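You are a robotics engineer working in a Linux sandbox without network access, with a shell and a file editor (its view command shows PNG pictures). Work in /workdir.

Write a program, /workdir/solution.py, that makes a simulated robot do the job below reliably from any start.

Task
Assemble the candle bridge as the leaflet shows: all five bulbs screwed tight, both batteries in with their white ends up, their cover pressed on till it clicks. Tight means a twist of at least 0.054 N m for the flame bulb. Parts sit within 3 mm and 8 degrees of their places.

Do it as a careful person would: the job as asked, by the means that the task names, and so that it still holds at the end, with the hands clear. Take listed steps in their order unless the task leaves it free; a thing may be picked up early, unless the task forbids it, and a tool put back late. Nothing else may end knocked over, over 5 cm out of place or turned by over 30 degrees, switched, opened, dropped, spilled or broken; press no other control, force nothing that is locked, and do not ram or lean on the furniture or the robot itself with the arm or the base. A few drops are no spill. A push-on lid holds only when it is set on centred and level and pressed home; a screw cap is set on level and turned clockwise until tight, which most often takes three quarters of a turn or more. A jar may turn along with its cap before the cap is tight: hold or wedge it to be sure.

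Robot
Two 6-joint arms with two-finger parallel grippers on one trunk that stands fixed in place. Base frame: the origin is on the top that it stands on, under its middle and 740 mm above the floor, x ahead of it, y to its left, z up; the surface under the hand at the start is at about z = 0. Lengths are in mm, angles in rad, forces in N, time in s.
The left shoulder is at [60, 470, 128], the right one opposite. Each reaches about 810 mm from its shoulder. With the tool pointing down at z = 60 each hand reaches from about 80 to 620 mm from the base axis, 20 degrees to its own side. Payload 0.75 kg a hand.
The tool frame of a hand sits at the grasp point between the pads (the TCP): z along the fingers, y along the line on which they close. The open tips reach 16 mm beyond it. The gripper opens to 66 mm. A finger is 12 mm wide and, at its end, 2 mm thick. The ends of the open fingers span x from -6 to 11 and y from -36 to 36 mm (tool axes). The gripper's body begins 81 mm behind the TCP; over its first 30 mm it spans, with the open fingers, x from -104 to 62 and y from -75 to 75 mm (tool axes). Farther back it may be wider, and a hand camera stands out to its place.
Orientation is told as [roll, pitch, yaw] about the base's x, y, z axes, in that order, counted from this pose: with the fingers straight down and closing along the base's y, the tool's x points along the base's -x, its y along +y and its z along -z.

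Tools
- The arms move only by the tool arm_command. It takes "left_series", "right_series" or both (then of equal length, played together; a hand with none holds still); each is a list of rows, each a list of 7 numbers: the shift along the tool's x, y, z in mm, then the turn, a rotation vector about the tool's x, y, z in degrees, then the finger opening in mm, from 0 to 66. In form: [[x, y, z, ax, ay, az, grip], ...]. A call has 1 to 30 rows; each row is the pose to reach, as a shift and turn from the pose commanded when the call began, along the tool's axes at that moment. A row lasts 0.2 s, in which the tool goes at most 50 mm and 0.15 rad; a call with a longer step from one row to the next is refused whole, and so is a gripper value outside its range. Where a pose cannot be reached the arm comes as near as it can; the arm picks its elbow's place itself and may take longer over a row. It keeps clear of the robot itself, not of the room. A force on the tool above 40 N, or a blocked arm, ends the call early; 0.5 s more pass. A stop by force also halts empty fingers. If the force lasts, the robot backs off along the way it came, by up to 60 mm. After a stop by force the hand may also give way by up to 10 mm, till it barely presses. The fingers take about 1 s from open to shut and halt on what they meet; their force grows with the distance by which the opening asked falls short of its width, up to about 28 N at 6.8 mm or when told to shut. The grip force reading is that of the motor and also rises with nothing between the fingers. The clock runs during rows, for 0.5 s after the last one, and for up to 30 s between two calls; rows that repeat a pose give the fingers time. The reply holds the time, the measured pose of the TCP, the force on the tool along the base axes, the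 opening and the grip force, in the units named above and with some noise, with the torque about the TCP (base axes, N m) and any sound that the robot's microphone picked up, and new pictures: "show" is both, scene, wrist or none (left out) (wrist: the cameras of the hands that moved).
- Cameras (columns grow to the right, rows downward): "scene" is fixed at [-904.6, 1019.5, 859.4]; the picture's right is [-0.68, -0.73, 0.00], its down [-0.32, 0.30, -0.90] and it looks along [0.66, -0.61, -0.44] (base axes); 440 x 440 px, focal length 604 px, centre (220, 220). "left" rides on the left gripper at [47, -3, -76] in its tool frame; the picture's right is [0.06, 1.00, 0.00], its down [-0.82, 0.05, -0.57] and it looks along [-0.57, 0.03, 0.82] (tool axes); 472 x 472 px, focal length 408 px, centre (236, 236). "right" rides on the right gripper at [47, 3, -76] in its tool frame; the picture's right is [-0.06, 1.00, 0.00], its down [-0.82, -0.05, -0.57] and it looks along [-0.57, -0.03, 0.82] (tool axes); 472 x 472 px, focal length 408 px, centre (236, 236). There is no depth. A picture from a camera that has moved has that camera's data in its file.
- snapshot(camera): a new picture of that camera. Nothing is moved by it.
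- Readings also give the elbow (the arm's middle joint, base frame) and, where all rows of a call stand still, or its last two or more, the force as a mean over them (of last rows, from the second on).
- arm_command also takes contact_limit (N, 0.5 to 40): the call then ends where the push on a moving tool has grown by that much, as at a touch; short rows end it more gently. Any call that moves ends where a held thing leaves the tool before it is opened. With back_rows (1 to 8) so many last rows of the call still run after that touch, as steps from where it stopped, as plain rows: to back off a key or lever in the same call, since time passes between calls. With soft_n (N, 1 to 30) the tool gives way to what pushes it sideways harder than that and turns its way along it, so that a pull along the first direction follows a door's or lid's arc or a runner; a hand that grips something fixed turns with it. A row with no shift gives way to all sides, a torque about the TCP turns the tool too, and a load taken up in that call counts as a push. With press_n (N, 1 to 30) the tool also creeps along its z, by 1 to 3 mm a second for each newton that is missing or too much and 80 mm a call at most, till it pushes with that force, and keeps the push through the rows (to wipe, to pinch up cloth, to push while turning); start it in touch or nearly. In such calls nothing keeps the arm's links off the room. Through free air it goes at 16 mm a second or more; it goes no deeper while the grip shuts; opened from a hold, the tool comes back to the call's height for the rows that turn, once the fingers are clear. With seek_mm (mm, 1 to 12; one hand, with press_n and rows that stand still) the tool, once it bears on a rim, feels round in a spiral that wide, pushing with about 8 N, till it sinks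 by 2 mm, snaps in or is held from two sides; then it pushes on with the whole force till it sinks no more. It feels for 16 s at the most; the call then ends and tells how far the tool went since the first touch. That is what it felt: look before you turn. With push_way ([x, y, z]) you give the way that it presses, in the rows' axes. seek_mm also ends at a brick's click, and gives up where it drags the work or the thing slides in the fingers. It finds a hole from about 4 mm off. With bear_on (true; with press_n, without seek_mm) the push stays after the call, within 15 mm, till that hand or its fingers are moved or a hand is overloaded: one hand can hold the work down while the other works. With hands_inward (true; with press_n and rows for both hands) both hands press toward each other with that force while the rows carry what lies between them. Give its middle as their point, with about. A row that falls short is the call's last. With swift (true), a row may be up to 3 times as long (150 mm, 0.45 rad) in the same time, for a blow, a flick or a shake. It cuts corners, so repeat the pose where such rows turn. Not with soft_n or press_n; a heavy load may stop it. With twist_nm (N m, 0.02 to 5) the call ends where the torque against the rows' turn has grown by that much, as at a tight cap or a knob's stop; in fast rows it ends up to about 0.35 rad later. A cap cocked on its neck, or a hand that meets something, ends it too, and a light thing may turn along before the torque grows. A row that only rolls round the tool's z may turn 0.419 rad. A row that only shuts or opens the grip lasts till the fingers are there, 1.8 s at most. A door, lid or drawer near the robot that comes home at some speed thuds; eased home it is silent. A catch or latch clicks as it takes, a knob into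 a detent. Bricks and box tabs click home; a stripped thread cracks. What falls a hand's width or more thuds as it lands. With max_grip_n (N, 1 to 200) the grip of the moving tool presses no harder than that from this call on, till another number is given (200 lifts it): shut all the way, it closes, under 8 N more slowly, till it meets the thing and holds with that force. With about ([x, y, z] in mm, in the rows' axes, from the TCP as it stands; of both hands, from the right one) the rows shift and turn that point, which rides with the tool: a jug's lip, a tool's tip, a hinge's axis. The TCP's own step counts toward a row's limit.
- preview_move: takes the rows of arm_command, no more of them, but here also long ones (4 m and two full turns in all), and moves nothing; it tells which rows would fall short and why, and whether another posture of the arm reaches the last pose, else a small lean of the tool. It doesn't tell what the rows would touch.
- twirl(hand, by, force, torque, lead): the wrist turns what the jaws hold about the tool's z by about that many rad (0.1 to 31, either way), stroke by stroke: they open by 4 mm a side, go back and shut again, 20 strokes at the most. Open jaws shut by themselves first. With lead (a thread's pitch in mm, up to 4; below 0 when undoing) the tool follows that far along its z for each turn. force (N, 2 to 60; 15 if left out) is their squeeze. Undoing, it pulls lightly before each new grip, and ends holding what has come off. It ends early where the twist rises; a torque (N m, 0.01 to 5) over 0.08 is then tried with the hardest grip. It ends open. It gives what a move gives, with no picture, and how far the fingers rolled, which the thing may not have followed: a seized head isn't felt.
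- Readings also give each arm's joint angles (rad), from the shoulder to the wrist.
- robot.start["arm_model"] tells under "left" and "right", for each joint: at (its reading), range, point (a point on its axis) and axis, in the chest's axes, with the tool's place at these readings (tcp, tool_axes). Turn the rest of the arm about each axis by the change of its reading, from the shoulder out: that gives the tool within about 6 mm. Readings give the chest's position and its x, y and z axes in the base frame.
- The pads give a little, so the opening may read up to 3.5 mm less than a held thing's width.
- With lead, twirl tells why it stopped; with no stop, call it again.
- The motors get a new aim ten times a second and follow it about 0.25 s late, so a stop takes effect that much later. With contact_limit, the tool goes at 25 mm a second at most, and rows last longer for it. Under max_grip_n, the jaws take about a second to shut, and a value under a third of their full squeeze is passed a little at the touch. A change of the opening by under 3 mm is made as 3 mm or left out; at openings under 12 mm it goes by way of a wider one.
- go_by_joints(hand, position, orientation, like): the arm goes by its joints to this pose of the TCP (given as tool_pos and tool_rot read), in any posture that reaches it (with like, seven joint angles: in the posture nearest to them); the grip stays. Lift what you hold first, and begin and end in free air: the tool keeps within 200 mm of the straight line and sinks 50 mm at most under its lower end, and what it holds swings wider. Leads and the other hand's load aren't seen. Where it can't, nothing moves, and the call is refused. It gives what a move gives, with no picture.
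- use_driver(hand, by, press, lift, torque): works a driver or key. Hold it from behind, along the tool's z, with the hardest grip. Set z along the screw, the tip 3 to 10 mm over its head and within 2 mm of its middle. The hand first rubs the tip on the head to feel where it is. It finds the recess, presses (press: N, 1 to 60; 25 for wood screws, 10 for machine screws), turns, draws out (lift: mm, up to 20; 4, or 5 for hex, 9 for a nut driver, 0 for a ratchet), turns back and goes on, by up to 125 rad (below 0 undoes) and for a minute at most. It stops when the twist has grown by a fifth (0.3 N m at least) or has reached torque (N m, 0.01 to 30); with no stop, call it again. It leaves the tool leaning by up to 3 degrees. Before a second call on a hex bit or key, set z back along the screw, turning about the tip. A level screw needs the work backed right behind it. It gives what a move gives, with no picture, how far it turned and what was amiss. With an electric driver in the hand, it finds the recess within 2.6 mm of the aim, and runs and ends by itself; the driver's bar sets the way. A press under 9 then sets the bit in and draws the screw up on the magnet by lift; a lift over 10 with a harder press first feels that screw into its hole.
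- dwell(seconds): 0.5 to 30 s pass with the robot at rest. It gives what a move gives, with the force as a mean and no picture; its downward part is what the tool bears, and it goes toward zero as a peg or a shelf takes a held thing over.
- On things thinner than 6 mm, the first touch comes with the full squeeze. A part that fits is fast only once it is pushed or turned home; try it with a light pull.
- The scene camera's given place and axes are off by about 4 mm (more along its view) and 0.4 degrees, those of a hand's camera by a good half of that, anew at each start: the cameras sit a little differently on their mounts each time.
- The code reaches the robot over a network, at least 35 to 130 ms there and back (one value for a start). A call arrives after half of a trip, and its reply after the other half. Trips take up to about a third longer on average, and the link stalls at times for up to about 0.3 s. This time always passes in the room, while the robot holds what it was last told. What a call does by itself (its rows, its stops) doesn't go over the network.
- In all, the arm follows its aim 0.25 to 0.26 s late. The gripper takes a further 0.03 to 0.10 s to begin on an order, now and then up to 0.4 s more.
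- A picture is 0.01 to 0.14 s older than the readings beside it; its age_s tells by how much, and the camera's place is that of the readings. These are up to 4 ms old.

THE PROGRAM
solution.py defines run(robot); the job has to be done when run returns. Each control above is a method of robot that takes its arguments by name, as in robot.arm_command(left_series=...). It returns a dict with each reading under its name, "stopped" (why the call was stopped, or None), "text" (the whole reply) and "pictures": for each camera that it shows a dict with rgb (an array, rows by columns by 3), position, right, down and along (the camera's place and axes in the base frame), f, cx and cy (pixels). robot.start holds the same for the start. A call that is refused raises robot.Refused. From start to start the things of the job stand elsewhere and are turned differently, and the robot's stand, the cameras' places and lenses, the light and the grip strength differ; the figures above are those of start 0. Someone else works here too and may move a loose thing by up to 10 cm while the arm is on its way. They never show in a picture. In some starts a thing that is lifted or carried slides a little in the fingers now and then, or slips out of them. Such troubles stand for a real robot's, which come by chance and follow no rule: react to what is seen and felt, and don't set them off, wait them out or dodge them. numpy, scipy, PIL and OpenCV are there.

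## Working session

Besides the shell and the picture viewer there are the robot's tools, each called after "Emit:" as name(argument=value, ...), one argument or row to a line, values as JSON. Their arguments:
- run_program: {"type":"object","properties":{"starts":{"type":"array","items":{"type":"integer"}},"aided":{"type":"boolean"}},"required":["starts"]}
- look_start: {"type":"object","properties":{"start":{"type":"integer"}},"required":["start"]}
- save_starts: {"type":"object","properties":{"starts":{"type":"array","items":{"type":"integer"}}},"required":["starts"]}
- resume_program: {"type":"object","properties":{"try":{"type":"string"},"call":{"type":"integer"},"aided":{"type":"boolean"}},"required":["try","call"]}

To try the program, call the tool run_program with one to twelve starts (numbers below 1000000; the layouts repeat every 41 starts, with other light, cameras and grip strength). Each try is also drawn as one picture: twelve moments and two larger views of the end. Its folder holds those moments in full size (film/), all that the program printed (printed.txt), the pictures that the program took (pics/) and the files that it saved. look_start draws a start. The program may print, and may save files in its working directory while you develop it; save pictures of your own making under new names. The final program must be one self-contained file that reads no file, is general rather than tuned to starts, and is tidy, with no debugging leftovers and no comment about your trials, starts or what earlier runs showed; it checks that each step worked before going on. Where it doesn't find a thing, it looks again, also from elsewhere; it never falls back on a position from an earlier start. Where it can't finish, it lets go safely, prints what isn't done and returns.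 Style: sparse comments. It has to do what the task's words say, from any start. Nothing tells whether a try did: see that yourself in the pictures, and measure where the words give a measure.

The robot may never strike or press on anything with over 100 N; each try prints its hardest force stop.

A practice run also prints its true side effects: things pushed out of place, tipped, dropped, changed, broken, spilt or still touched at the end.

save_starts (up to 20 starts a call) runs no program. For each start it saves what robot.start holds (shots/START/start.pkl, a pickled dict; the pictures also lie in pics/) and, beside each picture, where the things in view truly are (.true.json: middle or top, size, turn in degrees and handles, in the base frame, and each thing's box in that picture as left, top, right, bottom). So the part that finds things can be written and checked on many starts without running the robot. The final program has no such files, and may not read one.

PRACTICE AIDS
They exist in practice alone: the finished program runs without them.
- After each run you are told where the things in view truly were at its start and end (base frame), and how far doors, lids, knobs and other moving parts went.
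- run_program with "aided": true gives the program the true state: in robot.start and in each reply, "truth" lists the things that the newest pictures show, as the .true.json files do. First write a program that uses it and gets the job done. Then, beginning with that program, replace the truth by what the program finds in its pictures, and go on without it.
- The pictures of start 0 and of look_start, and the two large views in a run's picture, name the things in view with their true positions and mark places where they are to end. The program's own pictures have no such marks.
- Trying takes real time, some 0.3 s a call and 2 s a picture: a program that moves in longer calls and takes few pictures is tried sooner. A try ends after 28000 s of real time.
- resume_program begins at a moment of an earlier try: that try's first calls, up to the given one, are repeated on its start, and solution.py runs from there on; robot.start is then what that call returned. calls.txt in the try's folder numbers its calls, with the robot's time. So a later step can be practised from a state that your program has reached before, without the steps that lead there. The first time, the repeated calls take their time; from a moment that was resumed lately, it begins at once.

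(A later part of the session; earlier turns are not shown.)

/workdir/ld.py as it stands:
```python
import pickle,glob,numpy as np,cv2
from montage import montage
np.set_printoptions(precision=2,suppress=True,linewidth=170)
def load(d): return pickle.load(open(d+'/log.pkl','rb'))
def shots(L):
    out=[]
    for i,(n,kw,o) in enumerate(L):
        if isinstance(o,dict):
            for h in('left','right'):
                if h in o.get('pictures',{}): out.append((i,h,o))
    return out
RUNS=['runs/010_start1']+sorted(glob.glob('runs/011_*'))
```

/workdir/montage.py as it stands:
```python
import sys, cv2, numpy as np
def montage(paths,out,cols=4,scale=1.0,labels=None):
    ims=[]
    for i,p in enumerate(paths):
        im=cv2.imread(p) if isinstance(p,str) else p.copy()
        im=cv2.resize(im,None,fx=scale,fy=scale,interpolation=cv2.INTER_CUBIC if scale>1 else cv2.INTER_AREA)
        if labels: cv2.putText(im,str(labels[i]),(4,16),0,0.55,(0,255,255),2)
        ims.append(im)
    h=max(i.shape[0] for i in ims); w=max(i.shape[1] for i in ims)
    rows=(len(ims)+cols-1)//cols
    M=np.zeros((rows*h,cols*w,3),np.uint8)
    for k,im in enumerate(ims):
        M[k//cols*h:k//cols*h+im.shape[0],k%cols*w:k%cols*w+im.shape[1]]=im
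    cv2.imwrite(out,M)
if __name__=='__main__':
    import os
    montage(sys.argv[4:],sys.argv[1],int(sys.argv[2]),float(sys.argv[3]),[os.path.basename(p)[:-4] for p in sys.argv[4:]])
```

```bash
cd /workdir && cat src/g_handle.py
```

```text
# ---------------------------------------------------------------- handling

TRIES = 1.2 * np.array([(0, 0), (0, 0), (1, 0), (-1, 0), (0, 1), (0, -1), (1, 1), (-1, -1), (1, -1), (-1, 1)])
SWAY = np.array([[0, 0, 0, np.sin(a), 1.3 * np.sin(1.5 * a), 2.5 * np.sin(a / 2)] for a in np.arange(1, 15).clip(0, 12) * PI / 3]) * DEG
SLIDES = [(0, 0, 0), (-1.5, -1, 0), (1.5, 1, 0), (0, 4, 0), (-4, 0, 0), (4, 0, 0), (0, -4, 0), (0, 9, 0), (-3, 0, .3), (3, 0, -.3)]
THREAD, PITCH, SEATED = 4.7, 1.87, 2.8


def tool_for(arm, goal, wish):
    """The tool's pose, near the wished turn, that brings the held part to its goal."""
    R = wish @ arm.hold[:3, :3]
    R = swing(R[:, 2], goal[:3, 2]) @ R
    if not arm.held.part.round:
        R = goal[:3, :3] @ rz(PI * (R[:, 0] @ goal[:3, 0] < 0))
    return pose(goal[:3, 3], R) @ inv(arm.hold)


def is_tight(twists):
    """Whether the last readings show well over the twist asked for, beyond the wrist's own friction."""
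    return sum(twists[-3:]) / 3 > .135 or sum(twists[-6:]) / 6 > .11


def load_mask(picture):
    arm = picture.arm
    return picture.mask([] if arm.held is None else moved(inv(arm.mount) @ arm.hold, arm.held.part.solids), 5)


class Handler(Surveyor):
    """Picks parts up, puts them down and fixes them."""

    def check(self, picture, sought=None):
        """Forget the things that this picture no longer shows, and add the new ones."""
        world = self.world
        for thing in list(world.things):
            if picture.sees(apply(thing.pose, thing.part.points[::7]))[1].mean() > .7:
                hidden = cover_of(picture, world, thing, thing.at)
                total, count = filling(picture, thing.part.body, thing.pose, hidden)
                if count > 300 and total < .3 * count:
                    log('  gone', thing.part.name, thing.at, total / count)
                    world.lose(thing)
        known = len(world.things)
        discover(world, self.recent + [picture], [picture], sought)
        for thing in world.things[known:]:
            log('  new', thing.part.name, thing.at, thing.pose[2, 2], thing.score)

    def refit_bridge(self, picture):
        """Update the bridge's pose from a near view, if that shows enough of it."""
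        world = self.world
        view = (picture, picture.camera, picture.hidden | load_mask(picture))
        flat = pose(world.bridge[:3, 3] * [1, 1, 0], rz(heading(world.bridge[:, 0])))
        starts = [shifted(flat, (x, y, 0)) for x, y in ((0, 0), (7, 0), (-7, 0), (0, 7), (0, -7))]
        fit = best_fit(world.body, flat, [view], [6, 6, .5, .002, .002, .05], starts, (16, 12, 8, 5, 3, 3), .5)
        log('    bridge %.2f' % fit.score, fit.count, difference(fit.pose, world.bridge) * [1, 1, 1, 57, 57, 57])
        peek(fit.score < .56, 'bridge', picture, seen_from(picture.camera, world.body, fit.pose), view[2])
        if fit.count < 60:
            return
        if fit.score < .42:
            world.bridge_lost = True
            raise Trouble('the bridge is not where it was')
        world.bridge = fit.pose

    def refit(self, arm):
        """Update the poses of the part in the hand and of the bridge."""
        picture = arm.picture()
        self.refit_load(picture)
        self.refit_bridge(picture)

    @staticmethod
    def refit_load(picture):
        arm = picture.arm
        if arm.width < 8:
            raise Trouble('the part has slipped out')
        starts = [pose((x, 0, z), ry(turn)) @ arm.hold for x, z, turn in SLIDES]
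        fit = best_fit(arm.held.part.body, arm.hold, [(picture, arm.mount, picture.hidden)], [3, .7, 2, .02, .1, .02], starts)
        log('    load %.2f' % fit.score, fit.count, difference(fit.pose, arm.hold) * [1, 1, 1, 57, 57, 57])
        peek(fit.score < .6, 'load', picture, seen_from(arm.mount, arm.held.part.body, fit.pose))
        if fit.score < .3:
            raise Trouble('the part has shifted in the hand')
        arm.hold = fit.pose

    def pick(self, plan):
        arm, world, thing = plan.target.arm, self.world, plan.thing
        part, G = thing.part, plan.grasp.at(plan.spin)
        thing.pose = plan.start
        thing.failed[arm, plan.grasp] += 1
        self.take_turn(arm)
        arm.opening = 66.
        self.travel(arm, arm.joints_for(backed(thing.pose @ G, STANDOFF)), rest=1, show='wrist')
        picture = arm.picture()
        self.check(picture)
        fit = locate(world, part, thing.pose, [picture], thing)
        log('  pick', part.name, arm.side, thing.at, 'up %.2f' % thing.pose[2, 2], 'lean %.0f' % (plan.grasp.lean / DEG), 'cost', plan.cost, 'score', fit.score, fit.count, difference(fit.pose, thing.pose) * [1, 1, 1, 57, 57, 57])
        peek(fit.score < .6, 'pick', picture, seen_from(picture.camera, part.body, fit.pose))
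        if thing not in world.things or fit.score < .4:
            world.lose(thing)
            raise Trouble('the %s is not where it was' % part.name)
        thing.pose = fit.pose
        T = thing.pose @ G
        if Site(world, arm, thing.pose, thing).rate(T, plan.opening, np.inf, 0) == np.inf:
            raise Trouble('the %s has to be taken another way' % part.name)
        arm.opening = plan.opening
        for distance in (26, 13):
            arm.move(backed(T, distance), 2.5 + distance / 4)
        for distance in (6, 0, 0, 0):
            error = arm.nudge(backed(T, distance), (0, 0, TIP))
            if (not distance and error[2] < 1.2) or arm.force[2] > 20:
                break
        log('    at', error * [1, 1, 1, 57, 57, 57], arm.force)
        if distance + error[2] > 3.5:
            raise Trouble('the fingers do not get down to the %s' % part.name)
        arm.grip(0, SQUEEZE[part])
        arm.hold = inv(arm.tool) @ thing.pose
        arm.hold[1, 3] = 0
        log('    grip', arm.width, arm.reply[arm.side + '_finger_force'])
        if abs(arm.width + 1.2 - plan.grasp.width) > 3:
            world.lose(thing)
            raise Trouble('the %s was missed' % part.name)
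        arm.held, arm.grasp, arm.heard = thing, plan.grasp, ''
        world.things.remove(thing)
        arm.move(raised(arm.tool, 25), 5, 0, 0)

    def release(self, arm, rise=35):
        arm.relax()
        arm.grip(min(arm.width + 7.5, 66))
        arm.held = None
        if rise:
            arm.move(raised(arm.tool, rise), 6, show='wrist')

    def lay_down(self, site):
        arm, thing = site.arm, site.arm.held
        wish = (site.pose @ arm.grasp.at(site.best(arm.grasp)[1]))[:3, :3]
        log('  lay down', site.pose[:3, 3], site.pose[:3, 2])
        self.travel(arm, arm.joints_for(raised(tool_for(arm, site.pose, wish), 25)), rest=1, show='wrist')
        with contextlib.suppress(Trouble):
            self.refit_load(arm.picture())
        T = tool_for(arm, site.pose, wish)
        arm.move(raised(T, 9), 4)
        arm.nudge(raised(T, -2.5), arm.hold[:3, 3], learn=0)
        self.world.things.append(Thing(thing.part, site.pose))
        self.release(arm)

    def insert(self, arm, slot):
        """Bring the held part into the mouth of its slot. Gives the tool's pose at which it sits."""
        world = self.world
        spin = Seat(world, arm, slot).best(arm.grasp)[1]
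        if spin is None:
            raise Trouble('the hand cannot get at the place')
        wish = world.bridge @ slot.pose @ arm.grasp.at(spin)
        if slot.part is BULB and not arm.grasp.lean:
            start = plan_strokes(world, arm, slot)[0]
            wish = wish if start is None else start

        def over(height):
            return raised(tool_for(arm, world.bridge @ slot.pose, wish[:3, :3]), height)

        high = next((h for h in (42, 34, 26) if strain(arm, over(slot.entry + h)) < strain(arm, over(slot.entry)) + 1), 20)
        self.travel(arm, arm.joints_for(over(slot.entry + high)), rest=1, show='wrist')
        self.refit(arm)
        for aside in TRIES:
            arm.move(over(slot.entry + 16), 5, .7, show='wrist')
            self.refit(arm)
            T = shifted(over(0), np.r_[aside, 0])
            if self.enter(arm, slot, T):
                return T
            log('    STALLED')
            arm.move(raised(arm.tool, 28), 5, 0)
        raise Trouble('the %s does not go in' % slot.part.name)

    def enter(self, arm, slot, T):
        """Ease the held part into its slot; tells whether it went in, rather than stop short or give way in the fingers."""
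        hold, needed = arm.hold, 1.5 if slot.part is BULB else 6
        tip = apply(hold, (0, 0, -slot.part.half))
        for height in (10, 5):
            arm.nudge(raised(T, slot.entry + height), tip)
            log('    down', height, difference(arm.tool @ pose(tip), raised(T, slot.entry + height) @ pose(tip)) * [1, 1, 1, 57, 57, 57])
        for depth, doubt in ((4.5, 1.5), (8, 0), (12, 0)):
            error = arm.nudge(raised(T, slot.entry - depth), tip, learn=0)
            log('    down', -depth, error * [1, 1, 1, 57, 57, 57], arm.force)
            if error[2] > 5.5 or depth - error[2] > needed + doubt:
                break
        if depth - error[2] < needed:
            return False
        self.refit_load(arm.picture())
        if angle(arm.hold[:3, 2], hold[:3, 2]) > 8 * DEG or norm(arm.hold[:3, 3] - hold[:3, 3]) > 4:
            return False
        arm.hold = hold
        return True

    @staticmethod
    def lower(arm, slot, T):
        """Follow the part down to its seat in steps that limit the push; where it binds, sway the wrist."""
        height = arm.tool[2, 3] - T[2, 3]
        for _ in range(12):
            arm.move(raised(T, max(height - 11, -3)), 4, 0)
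            height, last = arm.tool[2, 3] - T[2, 3], height
            log('    lower', difference(arm.tool, T) * [1, 1, 1, 57, 57, 57], arm.force)
            if height < 2.5 or (last - height < 2 and height < 6):
                return
            if last - height < 2:
                log('NOTE binds')
                arm.send(arm.pushing(arm.q, 5) + SWAY / 2)
        raise Trouble('the %s is stuck' % slot.part.name)

    def press(self, arm, T):
        """Work the cover down over its neck with a swaying wrist, then push harder and harder till it clicks."""
        def push(force, sway):
            height = arm.tool[2, 3] - T[2, 3]
            q = arm.joints_for(raised(T, np.clip(height, 0, 8)), arm.q)
            log('    press', force, sway, difference(arm.tool, T) * [1, 1, 1, 57, 57, 57], arm.force)
            if q is None or height < -6 or not arm.send(arm.pushing(q, force) + SWAY * sway):
                raise Trouble('the cover did not click')

        arm.move(raised(T, 15), 4, 0)
        arm.nudge(raised(T, 10), apply(arm.hold, (0, 0, -COVER.half)), learn=0)
        for force, sway in ((5, .3), (7, .6), (7, .9), (8, 1.2), (8, 1.5)):
            if arm.tool[2, 3] - T[2, 3] > 3.2:
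                push(force, sway)
        for force in range(11, 36, 3):
            if 'snap' not in arm.heard:
                push(force, .3)
        if 'snap' not in arm.heard:
            raise Trouble('the cover did not click')

    def turn_in(self, arm, slot, turn):
        """Turn the bulb clockwise, and reckon how far down that takes it."""
        arm.roll(turn)
        self.world.seated[slot] = raised(slot.pose, max(self.world.proud(slot) - turn * PITCH / (2 * PI), 0))

    def start_thread(self, arm, slot):
        """Give the bulb its first turn, if it is held in line with the wrist."""
        if not arm.grasp.lean and norm(arm.hold[:2, 3]) < 1.6 and arm.hold[2, 2] < -np.cos(2.5 * DEG):
            arm.send([arm.pushing(arm.q, 2)])
            self.turn_in(arm, slot, min(plan_strokes(self.world, arm, slot)[1], 3.2))

    def screw(self, arm, slot):
        """Turn the bulb stroke by stroke till the fingers slip on it under a twist well above the one asked for."""
        world = self.world
        if plan_strokes(world, arm, slot)[2] == np.inf:
            arm = min(self.arms, key=lambda other: plan_strokes(world, other, slot)[2])
        self.take_turn(arm)
        for _ in range(14):
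            T, length, _ = plan_strokes(world, arm, slot)
            if T is None:
                raise Trouble('no hand can turn the bulb')
            arm.opening = BULB_OPENING
            if norm(difference(arm.tool, T)[:2]) > 5 or arm.tool[2, 2] > -.997:
                self.travel(arm, arm.joints_for(raised(T, 38)), rest=1, show='wrist')
                self.refit_bridge(arm.picture())
                arm.move(raised(plan_strokes(world, arm, slot)[0], 10), 5)
            arm.roll(arm.chain.sign * (arm.joints_for(T)[5] - arm.q[5]), show='wrist')
            self.refit_bridge(arm.picture())
            T = pose(apply(world.bridge, slot.pose[:3, 3]) + UP * 6.5, T[:3, :3])
            for _ in range(4):
                error = difference(arm.tool, T)
                if norm(error[:2]) < 1 and abs(error[2]) < 2.5:
                    break
                arm.nudge(T, (0, 0, 5))
            arm.grip(0, SQUEEZE[BULB])
            if abs(arm.width - 17.4) > 2:
                arm.grip(BULB_OPENING)
                arm.move(raised(arm.tool, 38), 6, show='wrist')
                self.inspect(arm, slot)
                raise Trouble('the bulb was missed')
            arm.send([arm.pushing(arm.q, 1.5)])
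            z0 = difference(arm.tool, T)  #DEV
            twists, turned = [0.], 0.
            while turned < length - .1 and not is_tight(twists):
                turn = min(length - turned, 1.4 if twists[-1] < .085 and world.proud(slot) > .8 else .25)
                self.turn_in(arm, slot, turn)
                twists.append(arm.twist)
                turned += turn
            log('    stroke', z0[:3], difference(arm.tool, T)[:3], np.array(twists[1:]), turned, arm.width)
            arm.grip(BULB_OPENING)
            if is_tight(twists):
                world.seated[slot] = slot.pose
                arm.move(raised(arm.tool, 38), 6, show='wrist')
                return arm
        raise Trouble('the bulb does not get tight')

    def height_of(self, slot, picture):
        """How far above its seat the slot's part is seen to be, or None if it is not seen there."""
        world, part, camera = self.world, slot.part, picture.camera
        T = world.bridge @ slot.pose
        solids = seen_from(camera, world.body, world.bridge)
        names = np.array(['any'] + [name for _, name in solids])[picture.paint(solids)[0]]
        covered = picture.mask(moved(inv(camera) @ T, part.solids)) & ~np.isin(names, ['hole'] + [name for _, name in part.solids])
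        hidden = picture.hidden | grown(covered, 2)
        fit = best_fit(part.body, T, [(picture, camera, hidden)], [.6, .6, 6, .02, .02, .02], [raised(T, z) for z in (0, 5, 12)], enough=.6)
        total, count = filling(picture, part.body, fit.pose, hidden)
        log('    seen', part.name, '%.2f' % fit.score, fit.count, count, '%.2f' % (total / max(count, 1)), difference(fit.pose, T) * [1, 1, 1, 57, 57, 57])
        return fit.pose[2, 3] - T[2, 3] if fit.score > .3 and total > .3 * count else None

    def measure(self, arm, slot):
        """The lowest height at which the slot's part is seen, if need be from several sides, or None."""
        heights = []
        for yaw in (None, 0, 1.3, -1.3):
            picture = arm.picture() if yaw is None else self.look(arm, apply(self.world.bridge, slot.pose[:3, 3]), 170, yaw, -.1)
            self.refit_bridge(picture)
            height = self.height_of(slot, picture)
            if height is not None:
                heights.append(height)
                if height < SEATED:
                    break
            log('NOTE not seen seated', height)
        return min(heights, default=None)

    def inspect(self, arm, slot):
        """Make sure that the slot's part is there. Gives its height above its seat."""
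        height = self.measure(arm, slot)
        if height is None:
            del self.world.seated[slot]
            self.world.leads.append((slot.part, apply(self.world.bridge, slot.pose[:3, 3])))
            raise Trouble('the %s is not in its place' % slot.part.name)
        return height

    def reseat(self, arm, slot, height):
        """Take hold again of a part that was left too high, and work it down."""
        seat = self.world.bridge @ slot.pose
        _, spin, opening = Site(self.world, arm, raised(seat, height), slot, 35).best(arm.grasp)
        if spin is not None:
            T, arm.opening = seat @ arm.grasp.at(spin), opening
            self.travel(arm, arm.joints_for(raised(T, height + 35)))
            arm.move(raised(T, height), 4)
            arm.grip(0, SQUEEZE[slot.part])
            self.lower(arm, slot, T)
            self.release(arm)

    def haul(self):
        """Move the bridge to where both hands reach all of it, if that gains enough."""
        world = self.world
        arm, G, path, goal = plan_haul(world, self.arms)
        if awkwardness(goal) > awkwardness(world.bridge) - 2:
            return
        self.hauls += 1
        log('haul', arm.side, world.bridge[:2, 3], heading(world.bridge[:, 0]) / DEG, '->', goal[:2, 3], heading(goal[:, 0]) / DEG, 'height', path[-1][2, 3], awkwardness(world.bridge), awkwardness(goal))
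        self.take_turn(arm)
        arm.opening = 66.
        before = world.bridge
        self.travel(arm, arm.joints_for(raised(before @ G, OVER_POSTS)), rest=1, show='wrist')
        self.refit_bridge(arm.picture())
        if norm(difference(world.bridge, before) * [1, 1, 1, 0, 0, 150]) > 8:
            raise Trouble('the bridge has been moved')
        arm.move(raised(world.bridge @ G, 28), 8, show='wrist')
        self.refit_bridge(arm.picture())
        T = world.bridge @ G
        arm.move(raised(T, 12), 5)
        arm.move(T, 4)
        arm.grip(0, 200)
        log('    grip', arm.width)
        if abs(arm.width - 51.5) > 3:
            raise Trouble('the bridge was missed')
        G, world.bridge_lost = inv(world.bridge) @ arm.tool, True
        joints = [arm.joints_for(P @ G) for P in path]
        if not arm.follow([q for q in joints if q is not None], 0):
            raise Trouble(arm.reply['stopped'])
        log('    carried', difference(arm.tool, path[-1] @ G), arm.width)
        arm.move(raised(goal @ G, -1), 3, 0)
        arm.grip(66)
        world.bridge, world.bridge_lost = goal, False
        arm.move(raised(arm.tool, OVER_POSTS), 10, show='wrist')
        self.refit_bridge(arm.picture())
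```

```bash
cd /workdir && cat src/h_build.py src/rec.py src/x_all.py; cat build.sh
```

```text
# ----------------------------------------------------------------- the job

class Builder(Handler):
    """Works through the leaflet and copes with what goes wrong."""

    def survey(self):
        pictures = self.calibrate()
        for arm in self.arms[::-1]:
            pictures += self.sweep(arm)
        self.find_furniture(pictures)
        discover(self.world, pictures)
        for thing in self.world.things:
            log('thing', thing.part.name, thing.at, 'up %.2f' % thing.pose[2, 2], thing.score)

    def nearest_arm(self, place):
        return self.arms[int(place[1] < 0)]

    def scan(self, part, place, distance=310, yaw=0., tilt=.3):
        with contextlib.suppress(Trouble):
            picture = self.look(self.nearest_arm(place), (place[0], place[1], 10), distance, yaw, tilt, margin=30)
            self.check(picture, part)
            self.recent = self.recent[-3:] + [picture]

    def follow_leads(self):
        """Look round the places where parts went missing; one that was lost over its slot may have fallen into it."""
        world = self.world
        while world.leads:
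            part, place = world.leads.pop()
            log('lead', part.name, place)
            self.recent = []
            for yaw, distance in ((0, 310), (1.2, 340), (-1.2, 340), (.4, 420)):
                if world.missing(part):
                    self.scan(part, place, distance, yaw)
            for slot in SLOTS:
                below = norm((apply(world.bridge, slot.pose[:3, 3]) - place)[:2]) < 22
                if below and slot.part is part and part is not COVER and slot not in world.seated and world.missing(part):
                    height = self.measure(self.nearest_arm(place), slot)
                    if height is not None and height < THREAD + 2:
                        world.seated[slot] = raised(slot.pose, height)
        self.recent = []

    def search(self, part):
        """Look over the whole table till one more part of this kind is known."""
        missing, yaw = self.world.missing(part), (.7, -.7, 0, 1.4, -1.4)[self.searches % 5]
        self.searches += 1
        log('search', part.name, yaw)
        sides = (1, -1) if part in (COLLAR, SLEEVE) else (-1, 1)
        for side, (x, y) in itertools.product(sides, SWEEP + ((40, 260), (110, 40), (280, 30), (430, 40), (600, 300))):
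            if self.world.missing(part) >= missing:
                self.scan(part, (x, side * y), 310, yaw * side, .2)
        self.recent = []

    def find_bridge(self):
        world = self.world
        for yaw, arm in itertools.product((0, 1, -1), self.arms[::-1]):
            picture = self.look(arm, apply(world.bridge, (0, 0, 50)), 360, yaw, .15, margin=40)
            seen = self.sight_bridge(picture)
            if seen is not None:
                T = picture.camera @ seen
                world.bridge, world.bridge_lost = pose(T[:3, 3] * [1, 1, 0], rz(heading(T[:, 0]))), False
                log('bridge found', T[:3, 3], heading(T[:, 0]) / DEG)
                return
        raise Trouble('the bridge was not found')

    def withdraw(self, arm):
        """Take the hand up into free air, letting go first of anything but a loose part."""
        if arm.held is not None and abs(arm.width + 1.2 - arm.grasp.width) > 5:
            self.world.leads.append((arm.held.part, arm.tool[:3, 3]))
            arm.held = None
        if arm.held is None and arm.opening == 0:
            arm.relax()
            arm.grip(min(arm.width + 10, 66))
        for rise in (90, 60, 40, 20):
            if arm.tool[2, 3] < 200 and arm.line(arm.tool, raised(arm.tool, rise)):
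                arm.move(raised(arm.tool, rise), 8)
                break

    def put_away(self, arm):
        """Put what the hand holds down in a free place."""
        for aslant in (False, True) if arm.held is not None else ():
            for sites in resting_sites(self.world, arm.held, arm, aslant):
                site = min(sites, key=lambda s: s.best(arm.grasp)[0])
                if site.best(arm.grasp)[0] < np.inf:
                    return self.lay_down(site)

    def tidy_up(self):
        """Bring the hands and the knowledge of the table back in order."""
        for arm in self.arms:
            self.withdraw(arm)
        if self.world.bridge_lost:
            self.find_bridge()
        else:
            for arm in self.arms:
                self.put_away(arm)
        self.follow_leads()

    def choose(self, slot):
        """A plan that fills the slot, or else one that prepares for it."""
        world = self.world
        targets = [Seat(world, arm, slot) for arm in self.arms]
        things, best = [thing for thing in world.things if thing.part is slot.part], None
        for thing in things:
            best = plan_transfer(thing, sources(world, thing, self.arms, thing.pose), targets, best.cost if best else np.inf) or best
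        if best:
            return best, True
        for thing in things:
            plan = plan_staging(world, thing, self.arms, targets)
            if plan:
                return plan, False
        if not things or world.missing(slot.part):
            self.search(slot.part)
        else:
            world.lose(things[0])
        raise Trouble('no %s can be taken' % slot.part.name)

    def place(self, arm, slot):
        """Put the held part in its slot and let go."""
        T = self.insert(arm, slot)
        if slot.part is COVER:
            self.press(arm, T)
        elif slot.part is not BULB:
            self.lower(arm, slot, T)
        self.world.seated[slot], arm.held = raised(slot.pose, THREAD * (slot.part is BULB)), None
        if slot.part is BULB:
            self.start_thread(arm, slot)
        self.release(arm, 35 * (slot.part is not BULB or arm.grasp.lean != 0))

    def fit(self, slot):
        """Take one step toward filling the slot; tells whether it is done."""
        if slot not in self.world.seated:
            if self.worker.held is None:
                plan, direct = self.choose(slot)
                self.worker = plan.target.arm
                self.pick(plan)
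                if not direct:
                    self.lay_down(plan.target)
                    return False
            self.place(self.worker, slot)
        if slot.part is BULB:
            self.worker = self.screw(self.worker, slot)
        height = self.inspect(self.worker, slot)
        if height > SEATED and slot.part not in (COVER, BULB):
            self.reseat(self.worker, slot, height)
            self.inspect(self.worker, slot)
        return True

    def persist(self, step, tries):
        """Repeat a step till it tells that it is done, putting things in order after each mishap."""
        for _ in range(tries):
            try:
                if self.trouble:
                    self.tidy_up()
                self.trouble = None
                if step() is not False:
                    return
            except Trouble as trouble:
                log('TROUBLE', trouble, _tb.extract_tb(trouble.__traceback__)[-1].name)
                self.trouble = trouble
        raise self.trouble or Trouble('no headway')

    def assemble(self):
        world = self.world
        if world.bridge is None:  #DEV
            self.persist(self.survey, 2)  #DEDENT
        self.done = list(world.seated)  #DEV
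        for slot in SLOTS:
            if slot in self.done: continue  #DEV
            checkpoint(self, self.robot)
            log('SLOT', SLOTS.index(slot), slot.part.name)
            if awkwardness(world.bridge) > 4.5 and self.hauls < 6 and not any(other.part is BULB for other in world.seated):
                with contextlib.suppress(Trouble):
                    self.persist(self.haul, 3)
            self.persist(lambda: self.fit(slot), 14)
            self.done.append(slot)

    def finish(self):
        """Let go of everything and take the hands clear."""
        for step in (self.withdraw, self.put_away, self.park):
            for arm in self.arms:
                with contextlib.suppress(Trouble):
                    step(arm)


def run(robot):
    builder = Builder(robot)
    if STATE: restore(builder, robot)  #DEV
    try:
        builder.assemble()
    except Trouble as trouble:
        print('Stopped: %s.' % trouble)
    finally:
        builder.finish()
        left = collections.Counter(slot.part.name for slot in SLOTS if slot not in builder.done)
        print('Not fitted: %s.' % ', '.join('%s (%d)' % item for item in left.items()) if left else 'The candle bridge is assembled.')


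import pickle as _pickle, time as _time, traceback as _tb
class Recorder:
    def __init__(s, robot):
        s._r = robot; s.start = robot.start; s.Refused = robot.Refused; s.log = [('start', {}, robot.start)]; s.states = {}; s.first = 0
    def __getattr__(s, name):
        def call(**kw):
            try: o = getattr(s._r, name)(**kw)
            except s.Refused as e:
                s.log.append((name, kw, str(e))); raise
            s.log.append((name, kw, o)); return o
        return call
    def save(s):
        _pickle.dump(s.log, open('log.pkl', 'wb')); _pickle.dump(s.states, open('states.pkl', 'wb'))
np.set_printoptions(precision=2, suppress=True, linewidth=170)
def log(*a):
    with open('dbg.txt', 'a') as f:
        print(*[round(float(x), 2) if isinstance(x, (float, np.floating)) else x for x in a], file=f)
def session(robot, fn):
    robot = Recorder(robot); t = _time.time()
    try: fn(robot)
    except Exception: log(_tb.format_exc()); print(_tb.format_exc().splitlines()[-1])
    finally: robot.save(); log('real', _time.time() - t, 'cpu', _time.process_time())
def checkpoint(s, robot):
    w = s.world; n = len(robot.log) - 1 + robot.first
    st = dict(arms=[(a.errors, a.command, a.opening, a.held and PARTS.index(a.held.part), a.hold) for a in s.arms], bridge=w.bridge, boards=w.boards, leaflet=w.leaflet,
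              things=[(PARTS.index(t.part), t.pose) for t in w.things], seated={SLOTS.index(k): T for k, T in w.seated.items()}, call=n)
    robot.states[n] = st; log('CHECKPOINT', n)
def restore(s, robot):
    import base64
    st = _pickle.loads(base64.b64decode(STATE)); w = s.world; robot.first = st['call']
    for a, (e, c, o, held, hold) in zip(s.arms, st['arms']):
        a.tune(e); a.calibrated = True; a.ways = np.ones(6); a.command, a.opening, a.hold = c, o, hold
        a.held = None if held is None else Thing(PARTS[held], pose())
    w.bridge = st['bridge']; w.furnish(st['boards'], st['leaflet'])
    w.things = [Thing(PARTS[k], T) for k, T in st['things']]; w.seated = {SLOTS[k]: T for k, T in st['seated'].items()}
_peeks = []
def peek(cond, name, p, solids, hidden=None):
    if not cond or len(_peeks) > 60: return
    im = p.rgb[:, :, ::-1].astype(np.uint8).copy()
    X, u, n, own, other = p.contour(solids, p.hidden if hidden is None else hidden, 3)
    if len(u):
        sh, cl = p.edges(u, n, own, other, 2.5)
        for a, e, c in zip(u, sh, cl): cv2.circle(im, tuple(np.int32(a * 16)), 10, (0, 255, 0) if abs(e) < .8 and c > .15 else (255, 0, 255), -1, 16, 4)
    _peeks.append(name); f = 'peek_%02d_%s.png' % (len(_peeks), name); cv2.imwrite(f, im); log('      peek', f)
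_run = run
def run(robot): session(robot, _run)
#!/bin/bash
# usage: build.sh tail.py [run call]
cd /workdir; cat src/[a-h]_*.py > core.py; cat core.py src/rec.py src/$1 > solution.py
if [ -n "$2" ]; then python3 -c "
import pickle,base64
print('STATE =',base64.b64encode(pickle.dumps(pickle.load(open('runs/$2/states.pkl','rb'))[$3])))" >> solution.py; else echo "STATE = None" >> solution.py; fi
python3 -m py_compile solution.py
```

```bash
cd /workdir && cat tr.py; cat st.py; sed -n 155,200p runs/030_start24/dbg.txt; sed -n 400,414p runs/030_start23/dbg.txt
```

```text
"""Trace of a run: python3 tr.py run first last [name]"""
from ld import *
import sys
L=load('runs/'+sys.argv[1]); name=sys.argv[4] if len(sys.argv)>4 else None
for i in range(int(sys.argv[2]),min(int(sys.argv[3])+1,len(L))):
    n,kw,o=L[i]; h='left' if 'left_series' in kw else 'right'
    if not isinstance(o,dict): print(i,o); continue
    tr=[(t['centre'],t['tilt']) for t in o.get('truth',[]) if name and name in t['name'] and np.linalg.norm(np.array(t['centre'])-o[h+'_tool_pos'])<(int(sys.argv[5]) if len(sys.argv)>5 else 80)] if o.get('pictures') else ''
    print(i,h[0],len(kw[h+'_series']),np.round(o[h+'_tool_pos']).astype(int),'q6 %.2f'%o[h+'_joint angles'][6],'w',o[h+'_grip_width'],o.get('heard') or '',(o['stopped'] or '')[:60],'PIC' if o.get('pictures') else '',tr)
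"""Offline: a Builder as it was at a checkpoint of a run."""
from ld import *
import core, time
from core import *
core.log=lambda *a: None
core.peek=lambda *a,**k: None
class R:
    def __init__(s,o): s.start=o
def states(d): return pickle.load(open(d+'/states.pkl','rb'))
def builder(d,call=None,L=None):
    S=states(d); st=S[min(S) if call is None else call]; L=L or load(d)
    s=Builder(R(L[0][2])); w=s.world
    for a,(e,c,o,held,hold) in zip(s.arms,st['arms']):
        a.read(L[st['call']][2]); a.tune(e); a.calibrated=True; a.command,a.opening=c,o
    w.bridge=st['bridge']; w.furnish(st['boards'],st['leaflet'])
    w.things=[Thing(PARTS[k],T) for k,T in st['things']]; w.seated={SLOTS[k]:T for k,T in st['seated'].items()}
    s.L=L
    return s
def pic(s,i,side=None):
    o=s.L[i][2]
    for a in s.arms:
        if a.side in o.get('pictures',{}) and side in (None,a.side):
            a.read(o); return Picture(a,o['pictures'][a.side])
    lower [ 0.8   0.22  7.18  0.31 -0.06 -0.28] [ 1.8 -3.   5.8]
    lower [ 0.72  0.39  0.26  0.31 -0.16 -0.12] [ 2.2 -3.5  7.8]
    bridge 0.68 784 [ 0.11  0.11 -0.14 -0.13  0.12 -0.  ]
    seen collar 0.74 125 8536 0.80 [-0.16 -0.29  1.31  0.14  0.04 -0.14]
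CHECKPOINT 180
SLOT 6 collar
  pick collar left [224.64 431.93  14.7 ] up 0.87 lean 10 cost 11.54 score 0.85 171 [ 0.43 -0.33  1.1   3.08 -0.05 -1.4 ]
    at [-10.62  12.1   63.56 -15.77   1.4    3.04] [ 4.2  5.  -3.9]
TROUBLE the fingers do not get down to the collar pick
  pick collar left [132.45 323.49  16.41] up 0.89 lean 10 cost 11.74 score 0.64 80 [ 2.03 -2.54 -0.42  1.92  0.07  0.44]
TROUBLE out of reach move
  pick collar left [134.47 320.96  15.99] up 0.89 lean 20 cost 11.68 score 0.57 82 [-0.3  -0.97 -1.09  1.43 -1.63 -2.75]
      peek peek_03_pick.png
TROUBLE out of reach move
  pick collar left [225.07 431.6   15.81] up 0.89 lean 20 cost 11.78 score 0.87 67 [ 0.64 -1.89 -1.96 -8.06  2.79 -2.73]
TROUBLE the collar has to be taken another way pick
  pick collar left [225.71 429.71  13.84] up 0.82 lean -10 cost 13.43 score 0.87 69 [ 0.06 -0.71 -1.48  0.39  0.69  2.11]
TROUBLE out of reach move
  pick collar left [134.18 319.99  14.89] up 0.88 lean 20 cost 13.79 score 0.59 83 [-0.04 -0.65 -0.77  1.16  0.46 -2.53]
      peek peek_04_pick.png
TROUBLE out of reach move
  pick collar left [134.14 319.34  14.13] up 0.88 lean 10 cost 13.82 score 0.65 82 [ 0.01 -0.55 -0.64  0.96  1.31 -1.25]
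TROUBLE out of reach move
  pick collar left [225.78 429.    12.36] up 0.82 lean 0 cost 14.82 score 0.89 70 [ 0.33 -0.21 -0.68  0.35  0.37 -0.71]
TROUBLE out of reach move
  pick collar left [134.15 318.79  13.48] up 0.89 lean 20 cost 15.15 score 0.6 82 [ 0.35 -0.35 -0.55  0.94 -0.29 -1.57]
      peek peek_05_pick.png
TROUBLE out of reach move
  pick collar left [226.1  428.79  11.68] up 0.83 lean -10 cost 16.02 score 0.6 258 [-0.79  3.34  3.5   6.51 -3.52  1.58]
      peek peek_06_pick.png
TROUBLE the collar has to be taken another way pick
  pick collar left [225.31 432.13  15.18] up 0.89 lean 10 cost 12.41 score 0.84 175 [-0.31 -0.5   0.52  0.83 -0.47  0.34]
    at [-13.73   1.26  45.76  -6.92   6.01  -5.57] [1.1 1.4 5.4]
TROUBLE the fingers do not get down to the collar pick
  pick collar left [225.   431.63  15.7 ] up 0.89 lean -20 cost 12.41 score 0.85 116 [ 0.04  0.33 -0.27 -1.11 -1.17 -0.73]
    at [-38.81  -6.88  44.95  -5.68  10.98  -4.  ] [7.9 2.9 0.1]
TROUBLE the fingers do not get down to the collar pick
STOP left stopped in row 3 (left hand): the force on the tool passed its limit at 74 N (the readings are from after the stop); the commanded pose is now the measured one [1.  1.9 9.3]
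TROUBLE stopped in row 3 (left hand): the force on the tool passed its limit at 74 N (the readings are from after the stop); the commanded pose is now the measured one travel
  pick collar left [225.03 431.97  15.43] up 0.88 lean 10 cost 14.2 score 0.85 175 [ 0.08 -0.36  0.33  1.16 -0.11 -2.98]
    at [ 0.62  9.17 13.47 -0.54  0.08  0.19] [-0.9  1.4  6.4]
TROUBLE the fingers do not get down to the collar pick
real 546.76 cpu 77.04
    bridge 0.72 862 [-0.02  0.22 -0.03  0.03 -0.02 -0.22]
    stroke [-1.14 -0.78  2.14] [-0.59 -1.38  0.18] [0.01 0.02 0.03 0.01 0.04 0.07 0.03 0.01 0.05 0.13 0.2  0.22] 5.3 17.8
    bridge 0.62 858 [-0.77 -0.72 -0.25 -0.26  0.15  0.04]
    seen bulb 0.71 75 3874 0.76 [ 0.    0.28  2.37  0.16 -0.29 -0.03]
CHECKPOINT 624
SLOT 17 bulb
  pick bulb right [ 103.26 -274.72    9.69] up -0.02 lean 38 cost 14.84 score 0.78 65 [-3.73  0.19  0.09  0.08  0.29  0.55]
    at [-44.92 -43.09  39.39  -2.83  -6.73  -4.68] [-9.7  5.9 -6.7]
TROUBLE the fingers do not get down to the bulb pick
  pick bulb right [  99.53 -274.54    9.77] up -0.02 lean 45 cost 14.87 score 0.0 0 [ 0.    0.   -0.37 -0.17  1.   -0.  ]
      peek peek_06_pick.png
TROUBLE the bulb is not where it was pick
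lead bulb [  99.53 -274.54    9.77]
search bulb 0.7
TROUBLE no bulb can be taken choose
```

```bash
cd /workdir && cat > t30.py <<'EOF'
from ld import *
import sys
np.set_printoptions(precision=2,suppress=True,linewidth=200)
L=load('runs/'+sys.argv[1])
for i in range(int(sys.argv[2]),min(int(sys.argv[3])+1,len(L))):
    n,kw,o=L[i]; h='left' if 'left_series' in kw else 'right'
    if not isinstance(o,dict): print(i,o); continue
    t=o['text']
    print(i,h[0],len(kw[h+'_series']),np.round(o[h+'_tool_pos']).astype(int),np.array(o[h+'_joint angles']),np.array(o[h+'_force']).round(0), 'PIC' if o.get('pictures') else '')
    for line in t.splitlines():
        if not any(line.startswith(k) for k in ('clock','left_','right_','chest')): print('     ',line[:400])
EOF
python3 t30.py 030_start24 180 200; python3 t30.py 030_start23 624 634
```

```text
180 l 8 [294 -40  98] [ 1.24  0.74  0.    0.9  -0.29  1.44 -1.82] [ 1.  0. -8.] PIC
      left joints allow a turn about the tool's z of: [1.222, -4.887]
181 l 24 [323 427 258] [ 0.07 -0.12  0.    1.64  0.12  1.91 -0.53] [12. -2.  4.] 
      left joints allow a turn about the tool's z of: [2.443, -3.491]
182 l 19 [220 475  69] [-0.59 -0.16  0.    2.5   0.46  1.35  0.22] [-0.  2.  7.] PIC
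      left hand out of reach, approached as far as the arm can: row 18 (row 18: the arm would meet the robot's body; short by 6.0 mm and 0.0 rad)
      left joints allow a turn about the tool's z of: [3.142, -2.793]
183 l 5 [221 474  68] [-0.59 -0.15  0.    2.5   0.46  1.35  0.21] [2. 1. 3.] 
      left hand out of reach, approached as far as the arm can: row 1 (row 1: the arm would meet the robot's body; short by 9.0 mm and 0.017 rad)
      left joints allow a turn about the tool's z of: [3.142, -2.793]
184 l 10 [217 463  59] [-0.56 -0.13  0.    2.54  0.48  1.31  0.22] [1. 1. 5.] 
      left hand out of reach, approached as far as the arm can: row 9 (row 9: the arm would meet the robot's body; short by 5.0 mm and 0.0 rad)
      left joints allow a turn about the tool's z of: [0.0, -0.524]
185 l 20 [213 469  71] [-0.64 -0.13  0.    2.52  0.49  1.4   0.21] [0. 3. 7.] 
      left hand out of reach, approached as far as the arm can: row 7 (row 7: the arm would meet the robot's body; short by 3.0 mm and 0.0 rad)
      left joints allow a turn about the tool's z of: [0.0, -0.349]
186 l 30 [208 467  77] [-0.68 -0.11  0.    2.52  0.5   1.46  0.18] [ 5.  7. -1.] 
      left hand out of reach, approached as far as the arm can: row 20 (row 20: the arm would meet the robot's body; short by 3.0 mm and 0.0 rad)
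      left joints allow a turn about the tool's z of: [0.0, 0.0]
187 l 30 [207 461  81] [-0.69 -0.12  0.    2.53  0.53  1.48  0.14] [ 7.  9. -4.] 
      left joints allow a turn about the tool's z of: [0.0, 0.0]
188 l 4 [206 459  78] [-0.68 -0.12  0.    2.54  0.53  1.46  0.14] [ 4.  5. -2.] 
      left joints allow a turn about the tool's z of: [0.0, 0.0]
189 l 30 [205 454  85] [-0.68 -0.12  0.    2.54  0.55  1.5   0.12] [ 7.  7. -5.] 
      left hand out of reach, approached as far as the arm can: row 27 (row 27: the arm would meet the robot's body; short by 3.0 mm and 0.017 rad)
      left joints allow a turn about the tool's z of: [0.175, 0.0]
190 l 3 [205 453  84] [-0.68 -0.12  0.    2.54  0.55  1.5   0.12] [ 4.  5. -4.] 
      left joints allow a turn about the tool's z of: [0.175, 0.0]
191 l 15 [212 488 223] [-0.81 -0.21  0.    2.21  0.6   2.11  0.32] [ 2. -1. -9.] 
      left joints allow a turn about the tool's z of: [3.316, -2.618]
192 l 25 [214 499 238] [-0.83 -0.17  0.    2.15  0.62  2.19  0.33] [-5. -8. -4.] 
      left hand out of reach, approached as far as the arm can: row 1 (row 1: joint 5 at its end (1 is at the shoulder); short by 6.0 mm and 0.017 rad)
      left joints allow a turn about the tool's z of: [3.316, -2.618]
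193 l 5 [228 497 264] [-0.78 -0.23  0.    2.04  0.65  2.19  0.33] [ 1.  2. -8.] PIC
      left hand out of reach, approached as far as the arm can: row 3 (row 3: joint 5 at its end (1 is at the shoulder); short by 28.0 mm and 0.0 rad)
      left joints allow a turn about the tool's z of: [3.316, -2.618]
194 l 30 [229 497 264] [-0.78 -0.23  0.    2.04  0.65  2.19  0.34] [ 5.  5. -3.] 
      left hand out of reach, approached as far as the arm can: row 1 (row 1: joint 5 at its end (1 is at the shoulder); short by 9.0 mm and 0.087 rad)
      left joints allow a turn about the tool's z of: [3.316, -2.618]
195 l 30 [229 498 265] [-0.78 -0.23  0.    2.04  0.66  2.19  0.34] [ 4.  2. -0.] 
      left hand out of reach, approached as far as the arm can: row 1 (row 1: joint 5 at its end (1 is at the shoulder); short by 8.0 mm and 0.052 rad)
      left joints allow a turn about the tool's z of: [3.316, -2.618]
196 l 1 [229 498 265] [-0.78 -0.23  0.    2.04  0.66  2.19  0.34] [ 4.  3. -1.] PIC
      left joints allow a turn about the tool's z of: [3.316, -2.618]
197 l 30 [228 498 264] [-0.79 -0.23  0.    2.05  0.67  2.19  0.34] [6. 5. 2.] 
      left hand out of reach, approached as far as the arm can: row 1 (row 1: joint 5 at its end (1 is at the shoulder); short by 8.0 mm and 0.07 rad)
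      left joints allow a turn about the tool's z of: [3.316, -2.618]
198 l 15 [228 499 265] [-0.8  -0.23  0.    2.05  0.67  2.19  0.34] [5. 3. 1.] PIC
      left hand out of reach, approached as far as the arm can: row 1 (row 1: joint 5 at its end (1 is at the shoulder); short by 19.0 mm and 0.105 rad)
      left joints allow a turn about the tool's z of: [3.316, -2.618]
199 l 22 [228 499 265] [-0.81 -0.23  0.    2.05  0.67  2.19  0.35] [3. 3. 0.] PIC
      left hand out of reach, approached as far as the arm can: row 1 (row 1: joint 5 at its end (1 is at the shoulder); short by 16.0 mm and 0.087 rad)
      left joints allow a turn about the tool's z of: [3.316, -2.618]
200 l 30 [228 499 265] [-0.81 -0.23  0.    2.05  0.67  2.19  0.35] [2. 2. 0.] 
      left hand out of reach, approached as far as the arm can: row 1 (row 1: joint 5 at its end (1 is at the shoulder); short by 15.0 mm and 0.07 rad)
      left joints allow a turn about the tool's z of: [3.316, -2.618]
624 r 9 [294 -47 169] [1.05 0.48 0.   1.07 0.03 1.63 2.58] [-4. -9. -8.] PIC
      right joints allow a turn about the tool's z of: [0.349, -5.585]
625 r 25 [  58 -287   57] [ 2.34  0.03  0.    2.53 -0.7   1.35  2.66] [-3.  1.  7.] PIC
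      right joints allow a turn about the tool's z of: [0.349, -5.585]
626 r 5 [  62 -287   52] [ 2.33  0.04  0.    2.55 -0.72  1.32  2.68] [ 0. -2.  5.] 
      right hand out of reach, approached as far as the arm can: row 2 (row 2: the arm would meet the robot's body; short by 9.0 mm and 0.0 rad)
      right joints allow a turn about the tool's z of: [0.175, -2.967]
627 r 9 [  60 -291   54] [ 2.34  0.04  0.    2.54 -0.7   1.34  2.68] [-4.  1.  4.] 
      right hand out of reach, approached as far as the arm can: row 4 (row 4: the arm would meet the robot's body; short by 5.0 mm and 0.0 rad)
      right joints allow a turn about the tool's z of: [0.175, -4.189]
628 r 25 [  54 -300   58] [ 2.4   0.04  0.    2.54 -0.66  1.38  2.68] [-8.  4. -2.] 
      right hand out of reach, approached as far as the arm can: row 14 (row 14: the arm would meet the robot's body; short by 4.0 mm and 0.0 rad)
      right joints allow a turn about the tool's z of: [0.349, -2.967]
629 r 30 [  53 -309   60] [ 2.43  0.05  0.    2.55 -0.63  1.42  2.71] [-6.  4.  1.] 
      right hand out of reach, approached as far as the arm can: row 23 (row 23: the arm would meet the robot's body; short by 5.0 mm and 0.0 rad)
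      right joints allow a turn about the tool's z of: [0.0, -2.443]
630 r 3 [  54 -310   59] [ 2.43  0.05  0.    2.55 -0.64  1.41  2.71] [-4.  3.  0.] 
      right joints allow a turn about the tool's z of: [0.0, -2.443]
631 r 30 [  54 -315   60] [ 2.44  0.07  0.    2.54 -0.61  1.44  2.71] [-8.  5. -4.] 
      right hand out of reach, approached as far as the arm can: row 30 (row 30: the arm would meet the robot's body; short by 3.0 mm and 0.0 rad)
      right joints allow a turn about the tool's z of: [0.0, -0.175]
632 r 6 [  54 -315   60] [ 2.44  0.07  0.    2.54 -0.61  1.44  2.71] [-8.  4. -3.] 
      right hand out of reach, approached as far as the arm can: row 2 (row 2: the arm would meet the robot's body; short by 3.0 mm and 0.0 rad)
      right joints allow a turn about the tool's z of: [0.0, -0.175]
633 r 30 [  54 -322   62] [ 2.45  0.09  0.    2.54 -0.59  1.47  2.74] [-9.  6. -7.] 
      right joints allow a turn about the tool's z of: [0.0, 0.0]
634 r 7 [  55 -322   61] [ 2.45  0.09  0.    2.54 -0.59  1.47  2.74] [-10.   6.  -7.] 
      right hand out of reach, approached as far as the arm can: row 3 (row 3: the arm would meet the robot's body; short by 4.0 mm and 0.017 rad)
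      right joints allow a turn about the tool's z of: [0.0, 0.0]
```

```bash
cd /workdir && cat > t31.py <<'EOF'
from ld import *
import sys,glob,re
L=load('runs/030_start24')
print(L[183][2].keys())
print(L[183][2]['text'])
for t in L[0][2].get('truth',[]): print(t['name'],np.round(t['centre']),t.get('tilt'))
EOF
python3 t31.py; ls runs/030_start24 | head -30; grep -n "^thing" runs/030_start24/dbg.txt
```

```text
dict_keys(['stopped', 'text', 'clock', 'left_tool_pos', 'left_tool_rot', 'left_force', 'left_ft_torque', 'left_grip_width', 'left_finger_force', 'left_joint angles', 'left_elbow', 'left hand out of reach, approached as far as the arm can', 'right_tool_pos', 'right_tool_rot', 'right_force', 'right_ft_torque', 'right_grip_width', 'right_finger_force', 'right_joint angles', 'right_elbow', "left joints allow a turn about the tool's z of", 'chest position', 'chest axes', 'truth', 'pictures'])
clock: 427.0
left_tool_pos: [220.7, 473.7, 67.7]
left_tool_rot: [-0.244, 0.642, 0.951]
left_force: [2.0, 0.6, 3.3]
left_ft_torque: [-0.21, 0.15, -0.16]
left_grip_width: 51.7
left_finger_force: 0.1
left_joint angles: [-0.592, -0.152, 0.0, 2.501, 0.459, 1.351, 0.209]
left_elbow: [71.1, 478.0, 434.1]
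left hand out of reach, approached as far as the arm can: row 1 (row 1: the arm would meet the robot's body; short by 9.0 mm and 0.017 rad)
right_tool_pos: [260.7, -374.7, 232.1]
right_tool_rot: [-0.003, 0.032, 0.026]
right_force: [0.4, -0.2, 0.4]
right_ft_torque: [0.03, 0.01, 0.01]
right_grip_width: 61.2
right_finger_force: 0.0
right_joint angles: [0.435, -0.433, 0.0, 1.983, 0.009, 1.623, 0.408]
right_elbow: [-5.3, -499.9, 425.0]
left joints allow a turn about the tool's z of: [3.142, -2.793]
chest position: [-0.2, -0.0, 128.2]
chest axes: [[1.0, 0.0, 0.0], [0.0, 1.0, 0.0], [0.0, 0.0, 1.0]]
candle bridge [233. -11.  64.] 0
candle collar [ 66. 267.   7.] 0
candle sleeve [408. 338.  32.] 0
candle collar [196. 171.  15.] 0
candle sleeve [328. 381.  32.] 0
candle sleeve [326. 326.  32.] 0
candle collar [269. 323.  15.] 0
candle sleeve [271. 468.  11.] 90
candle collar [217. 433.  14.] 28
candle sleeve [379. 266.  32.] 0
battery [ 408. -412.   33.] 0
battery [ 399. -332.   33.] 0
flame bulb [ 180. -199.   34.] 0
flame bulb [ 125. -337.   26.] 0
flame bulb [ 246. -421.   34.] 0
flame bulb [ 347. -425.   34.] 0
calls.txt
dbg.txt
film
film.png
log.pkl
peek_01_pick.png
peek_02_bridge.png
peek_03_pick.png
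peek_04_pick.png
peek_05_pick.png
peek_06_pick.png
pics
printed.txt
solution.py
states.pkl
2:thing bulb [ 252.47 -420.49   34.32] up 1.00 0.69
3:thing collar [202.27 170.73  14.76] up 1.00 0.67
4:thing collar [275.41 322.63  16.05] up 1.00 0.7
5:thing sleeve [385.42 265.09  33.8 ] up 1.00 0.81
6:thing collar [ 72.98 267.95   6.57] up 1.00 0.67
7:thing battery [ 405.42 -331.85   34.68] up 1.00 0.64
8:thing battery [ 415.1 -412.    34.2] up 1.00 0.69
9:thing bulb [ 353.49 -424.68   34.74] up 1.00 0.7
10:thing bulb [ 130.36 -339.09   26.52] up 1.00 0.62
11:thing collar [132.45 323.49  16.41] up 0.89 0.67
12:thing sleeve [332.59 325.51  34.08] up 1.00 0.8
13:thing sleeve [414.65 337.15  34.24] up 1.00 0.81
14:thing sleeve [277.86 466.95  13.59] up -0.02 0.8
15:thing sleeve [335.54 379.98  33.6 ] up 1.00 0.79
16:thing bulb [ 185.6  -199.25   33.27] up 1.00 0.61
17:thing cover [ 302.36 -344.7    23.23] up 1.00 0.55
18:thing bulb [ 201.62 -488.46    8.45] up 0.01 0.48
19:thing collar [224.64 431.93  14.7 ] up 0.87 0.59
```

```bash
cd /workdir && cat ld.py; cat > t32.py <<'EOF'
from ld import *
import sys,glob,re,collections
np.set_printoptions(precision=2,suppress=True,linewidth=200)
for d in sorted(glob.glob('runs/02[5-9]_*')+glob.glob('runs/030_*')):
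    try: L=load(d)
    except Exception as e: continue
    out=[]
    for i,(n,kw,o) in enumerate(L):
        if isinstance(o,dict):
            for line in o['text'].splitlines():
                if 'out of reach' in line:
                    h=line.split()[0]
                    out.append((i,h,np.round(o[h+'_tool_pos']).astype(int),np.delete(o[h+'_joint angles'],2),line.split('can:')[1][:120],len(kw[h+'_series'])))
    print(d,len(out))
    for o in out[:6]: print('   ',*o)
EOF
python3 t32.py
```

```text
import pickle,glob,numpy as np,cv2
from montage import montage
np.set_printoptions(precision=2,suppress=True,linewidth=170)
def load(d): return pickle.load(open(d+'/log.pkl','rb'))
def shots(L):
    out=[]
    for i,(n,kw,o) in enumerate(L):
        if isinstance(o,dict):
            for h in('left','right'):
                if h in o.get('pictures',{}): out.append((i,h,o))
    return out
RUNS=['runs/010_start1']+sorted(glob.glob('runs/011_*'))
runs/025_start1 0
runs/025_start13 0
runs/025_start20 0
runs/025_start6 0
runs/025_start7 0
runs/025_start9 0
runs/026_start6 0
runs/027_start10 0
runs/027_start11 0
runs/027_start12 0
runs/027_start13 0
runs/027_start14 0
runs/027_start15 0
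runs/027_start16 0
runs/027_start3 0
runs/028_start0 0
runs/028_start10 0
runs/028_start11 0
runs/028_start13 0
runs/028_start14 0
runs/028_start15 0
runs/029_start17 0
runs/029_start18 0
runs/029_start19 0
runs/029_start2 0
runs/029_start5 0
runs/029_start8 0
runs/030_start21 0
runs/030_start22 0
runs/030_start23 12
    315 left [236 451  24] [-0.54  0.07  2.53  0.61  1.19 -2.28]  row 3 (row 3: the arm would meet the robot's body; short by 5.0 mm and 0.0 rad) 5
    316 left [235 450  24] [-0.53  0.07  2.54  0.61  1.19 -2.28]  row 4 (row 4: the arm would meet the robot's body; short by 4.0 mm and 0.0 rad) 8
    317 left [234 449  24] [-0.53  0.07  2.54  0.61  1.19 -2.28]  row 4 (row 4: the arm would meet the robot's body; short by 4.0 mm and 0.0 rad) 7
    318 left [234 449  23] [-0.53  0.07  2.54  0.61  1.19 -2.28]  row 4 (row 4: the arm would meet the robot's body; short by 3.0 mm and 0.0 rad) 7
    626 right [  62 -287   52] [ 2.33  0.04  2.55 -0.72  1.32  2.68]  row 2 (row 2: the arm would meet the robot's body; short by 9.0 mm and 0.0 rad) 5
    627 right [  60 -291   54] [ 2.34  0.04  2.54 -0.7   1.34  2.68]  row 4 (row 4: the arm would meet the robot's body; short by 5.0 mm and 0.0 rad) 9
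runs/030_start24 38
    182 left [220 475  69] [-0.59 -0.16  2.5   0.46  1.35  0.22]  row 18 (row 18: the arm would meet the robot's body; short by 6.0 mm and 0.0 rad) 19
    183 left [221 474  68] [-0.59 -0.15  2.5   0.46  1.35  0.21]  row 1 (row 1: the arm would meet the robot's body; short by 9.0 mm and 0.017 rad) 5
    184 left [217 463  59] [-0.56 -0.13  2.54  0.48  1.31  0.22]  row 9 (row 9: the arm would meet the robot's body; short by 5.0 mm and 0.0 rad) 10
    185 left [213 469  71] [-0.64 -0.13  2.52  0.49  1.4   0.21]  row 7 (row 7: the arm would meet the robot's body; short by 3.0 mm and 0.0 rad) 20
    186 left [208 467  77] [-0.68 -0.11  2.52  0.5   1.46  0.18]  row 20 (row 20: the arm would meet the robot's body; short by 3.0 mm and 0.0 rad) 30
    189 left [205 454  85] [-0.68 -0.12  2.54  0.55  1.5   0.12]  row 27 (row 27: the arm would meet the robot's body; short by 3.0 mm and 0.017 rad) 30
runs/030_start25 0
runs/030_start26 0
```

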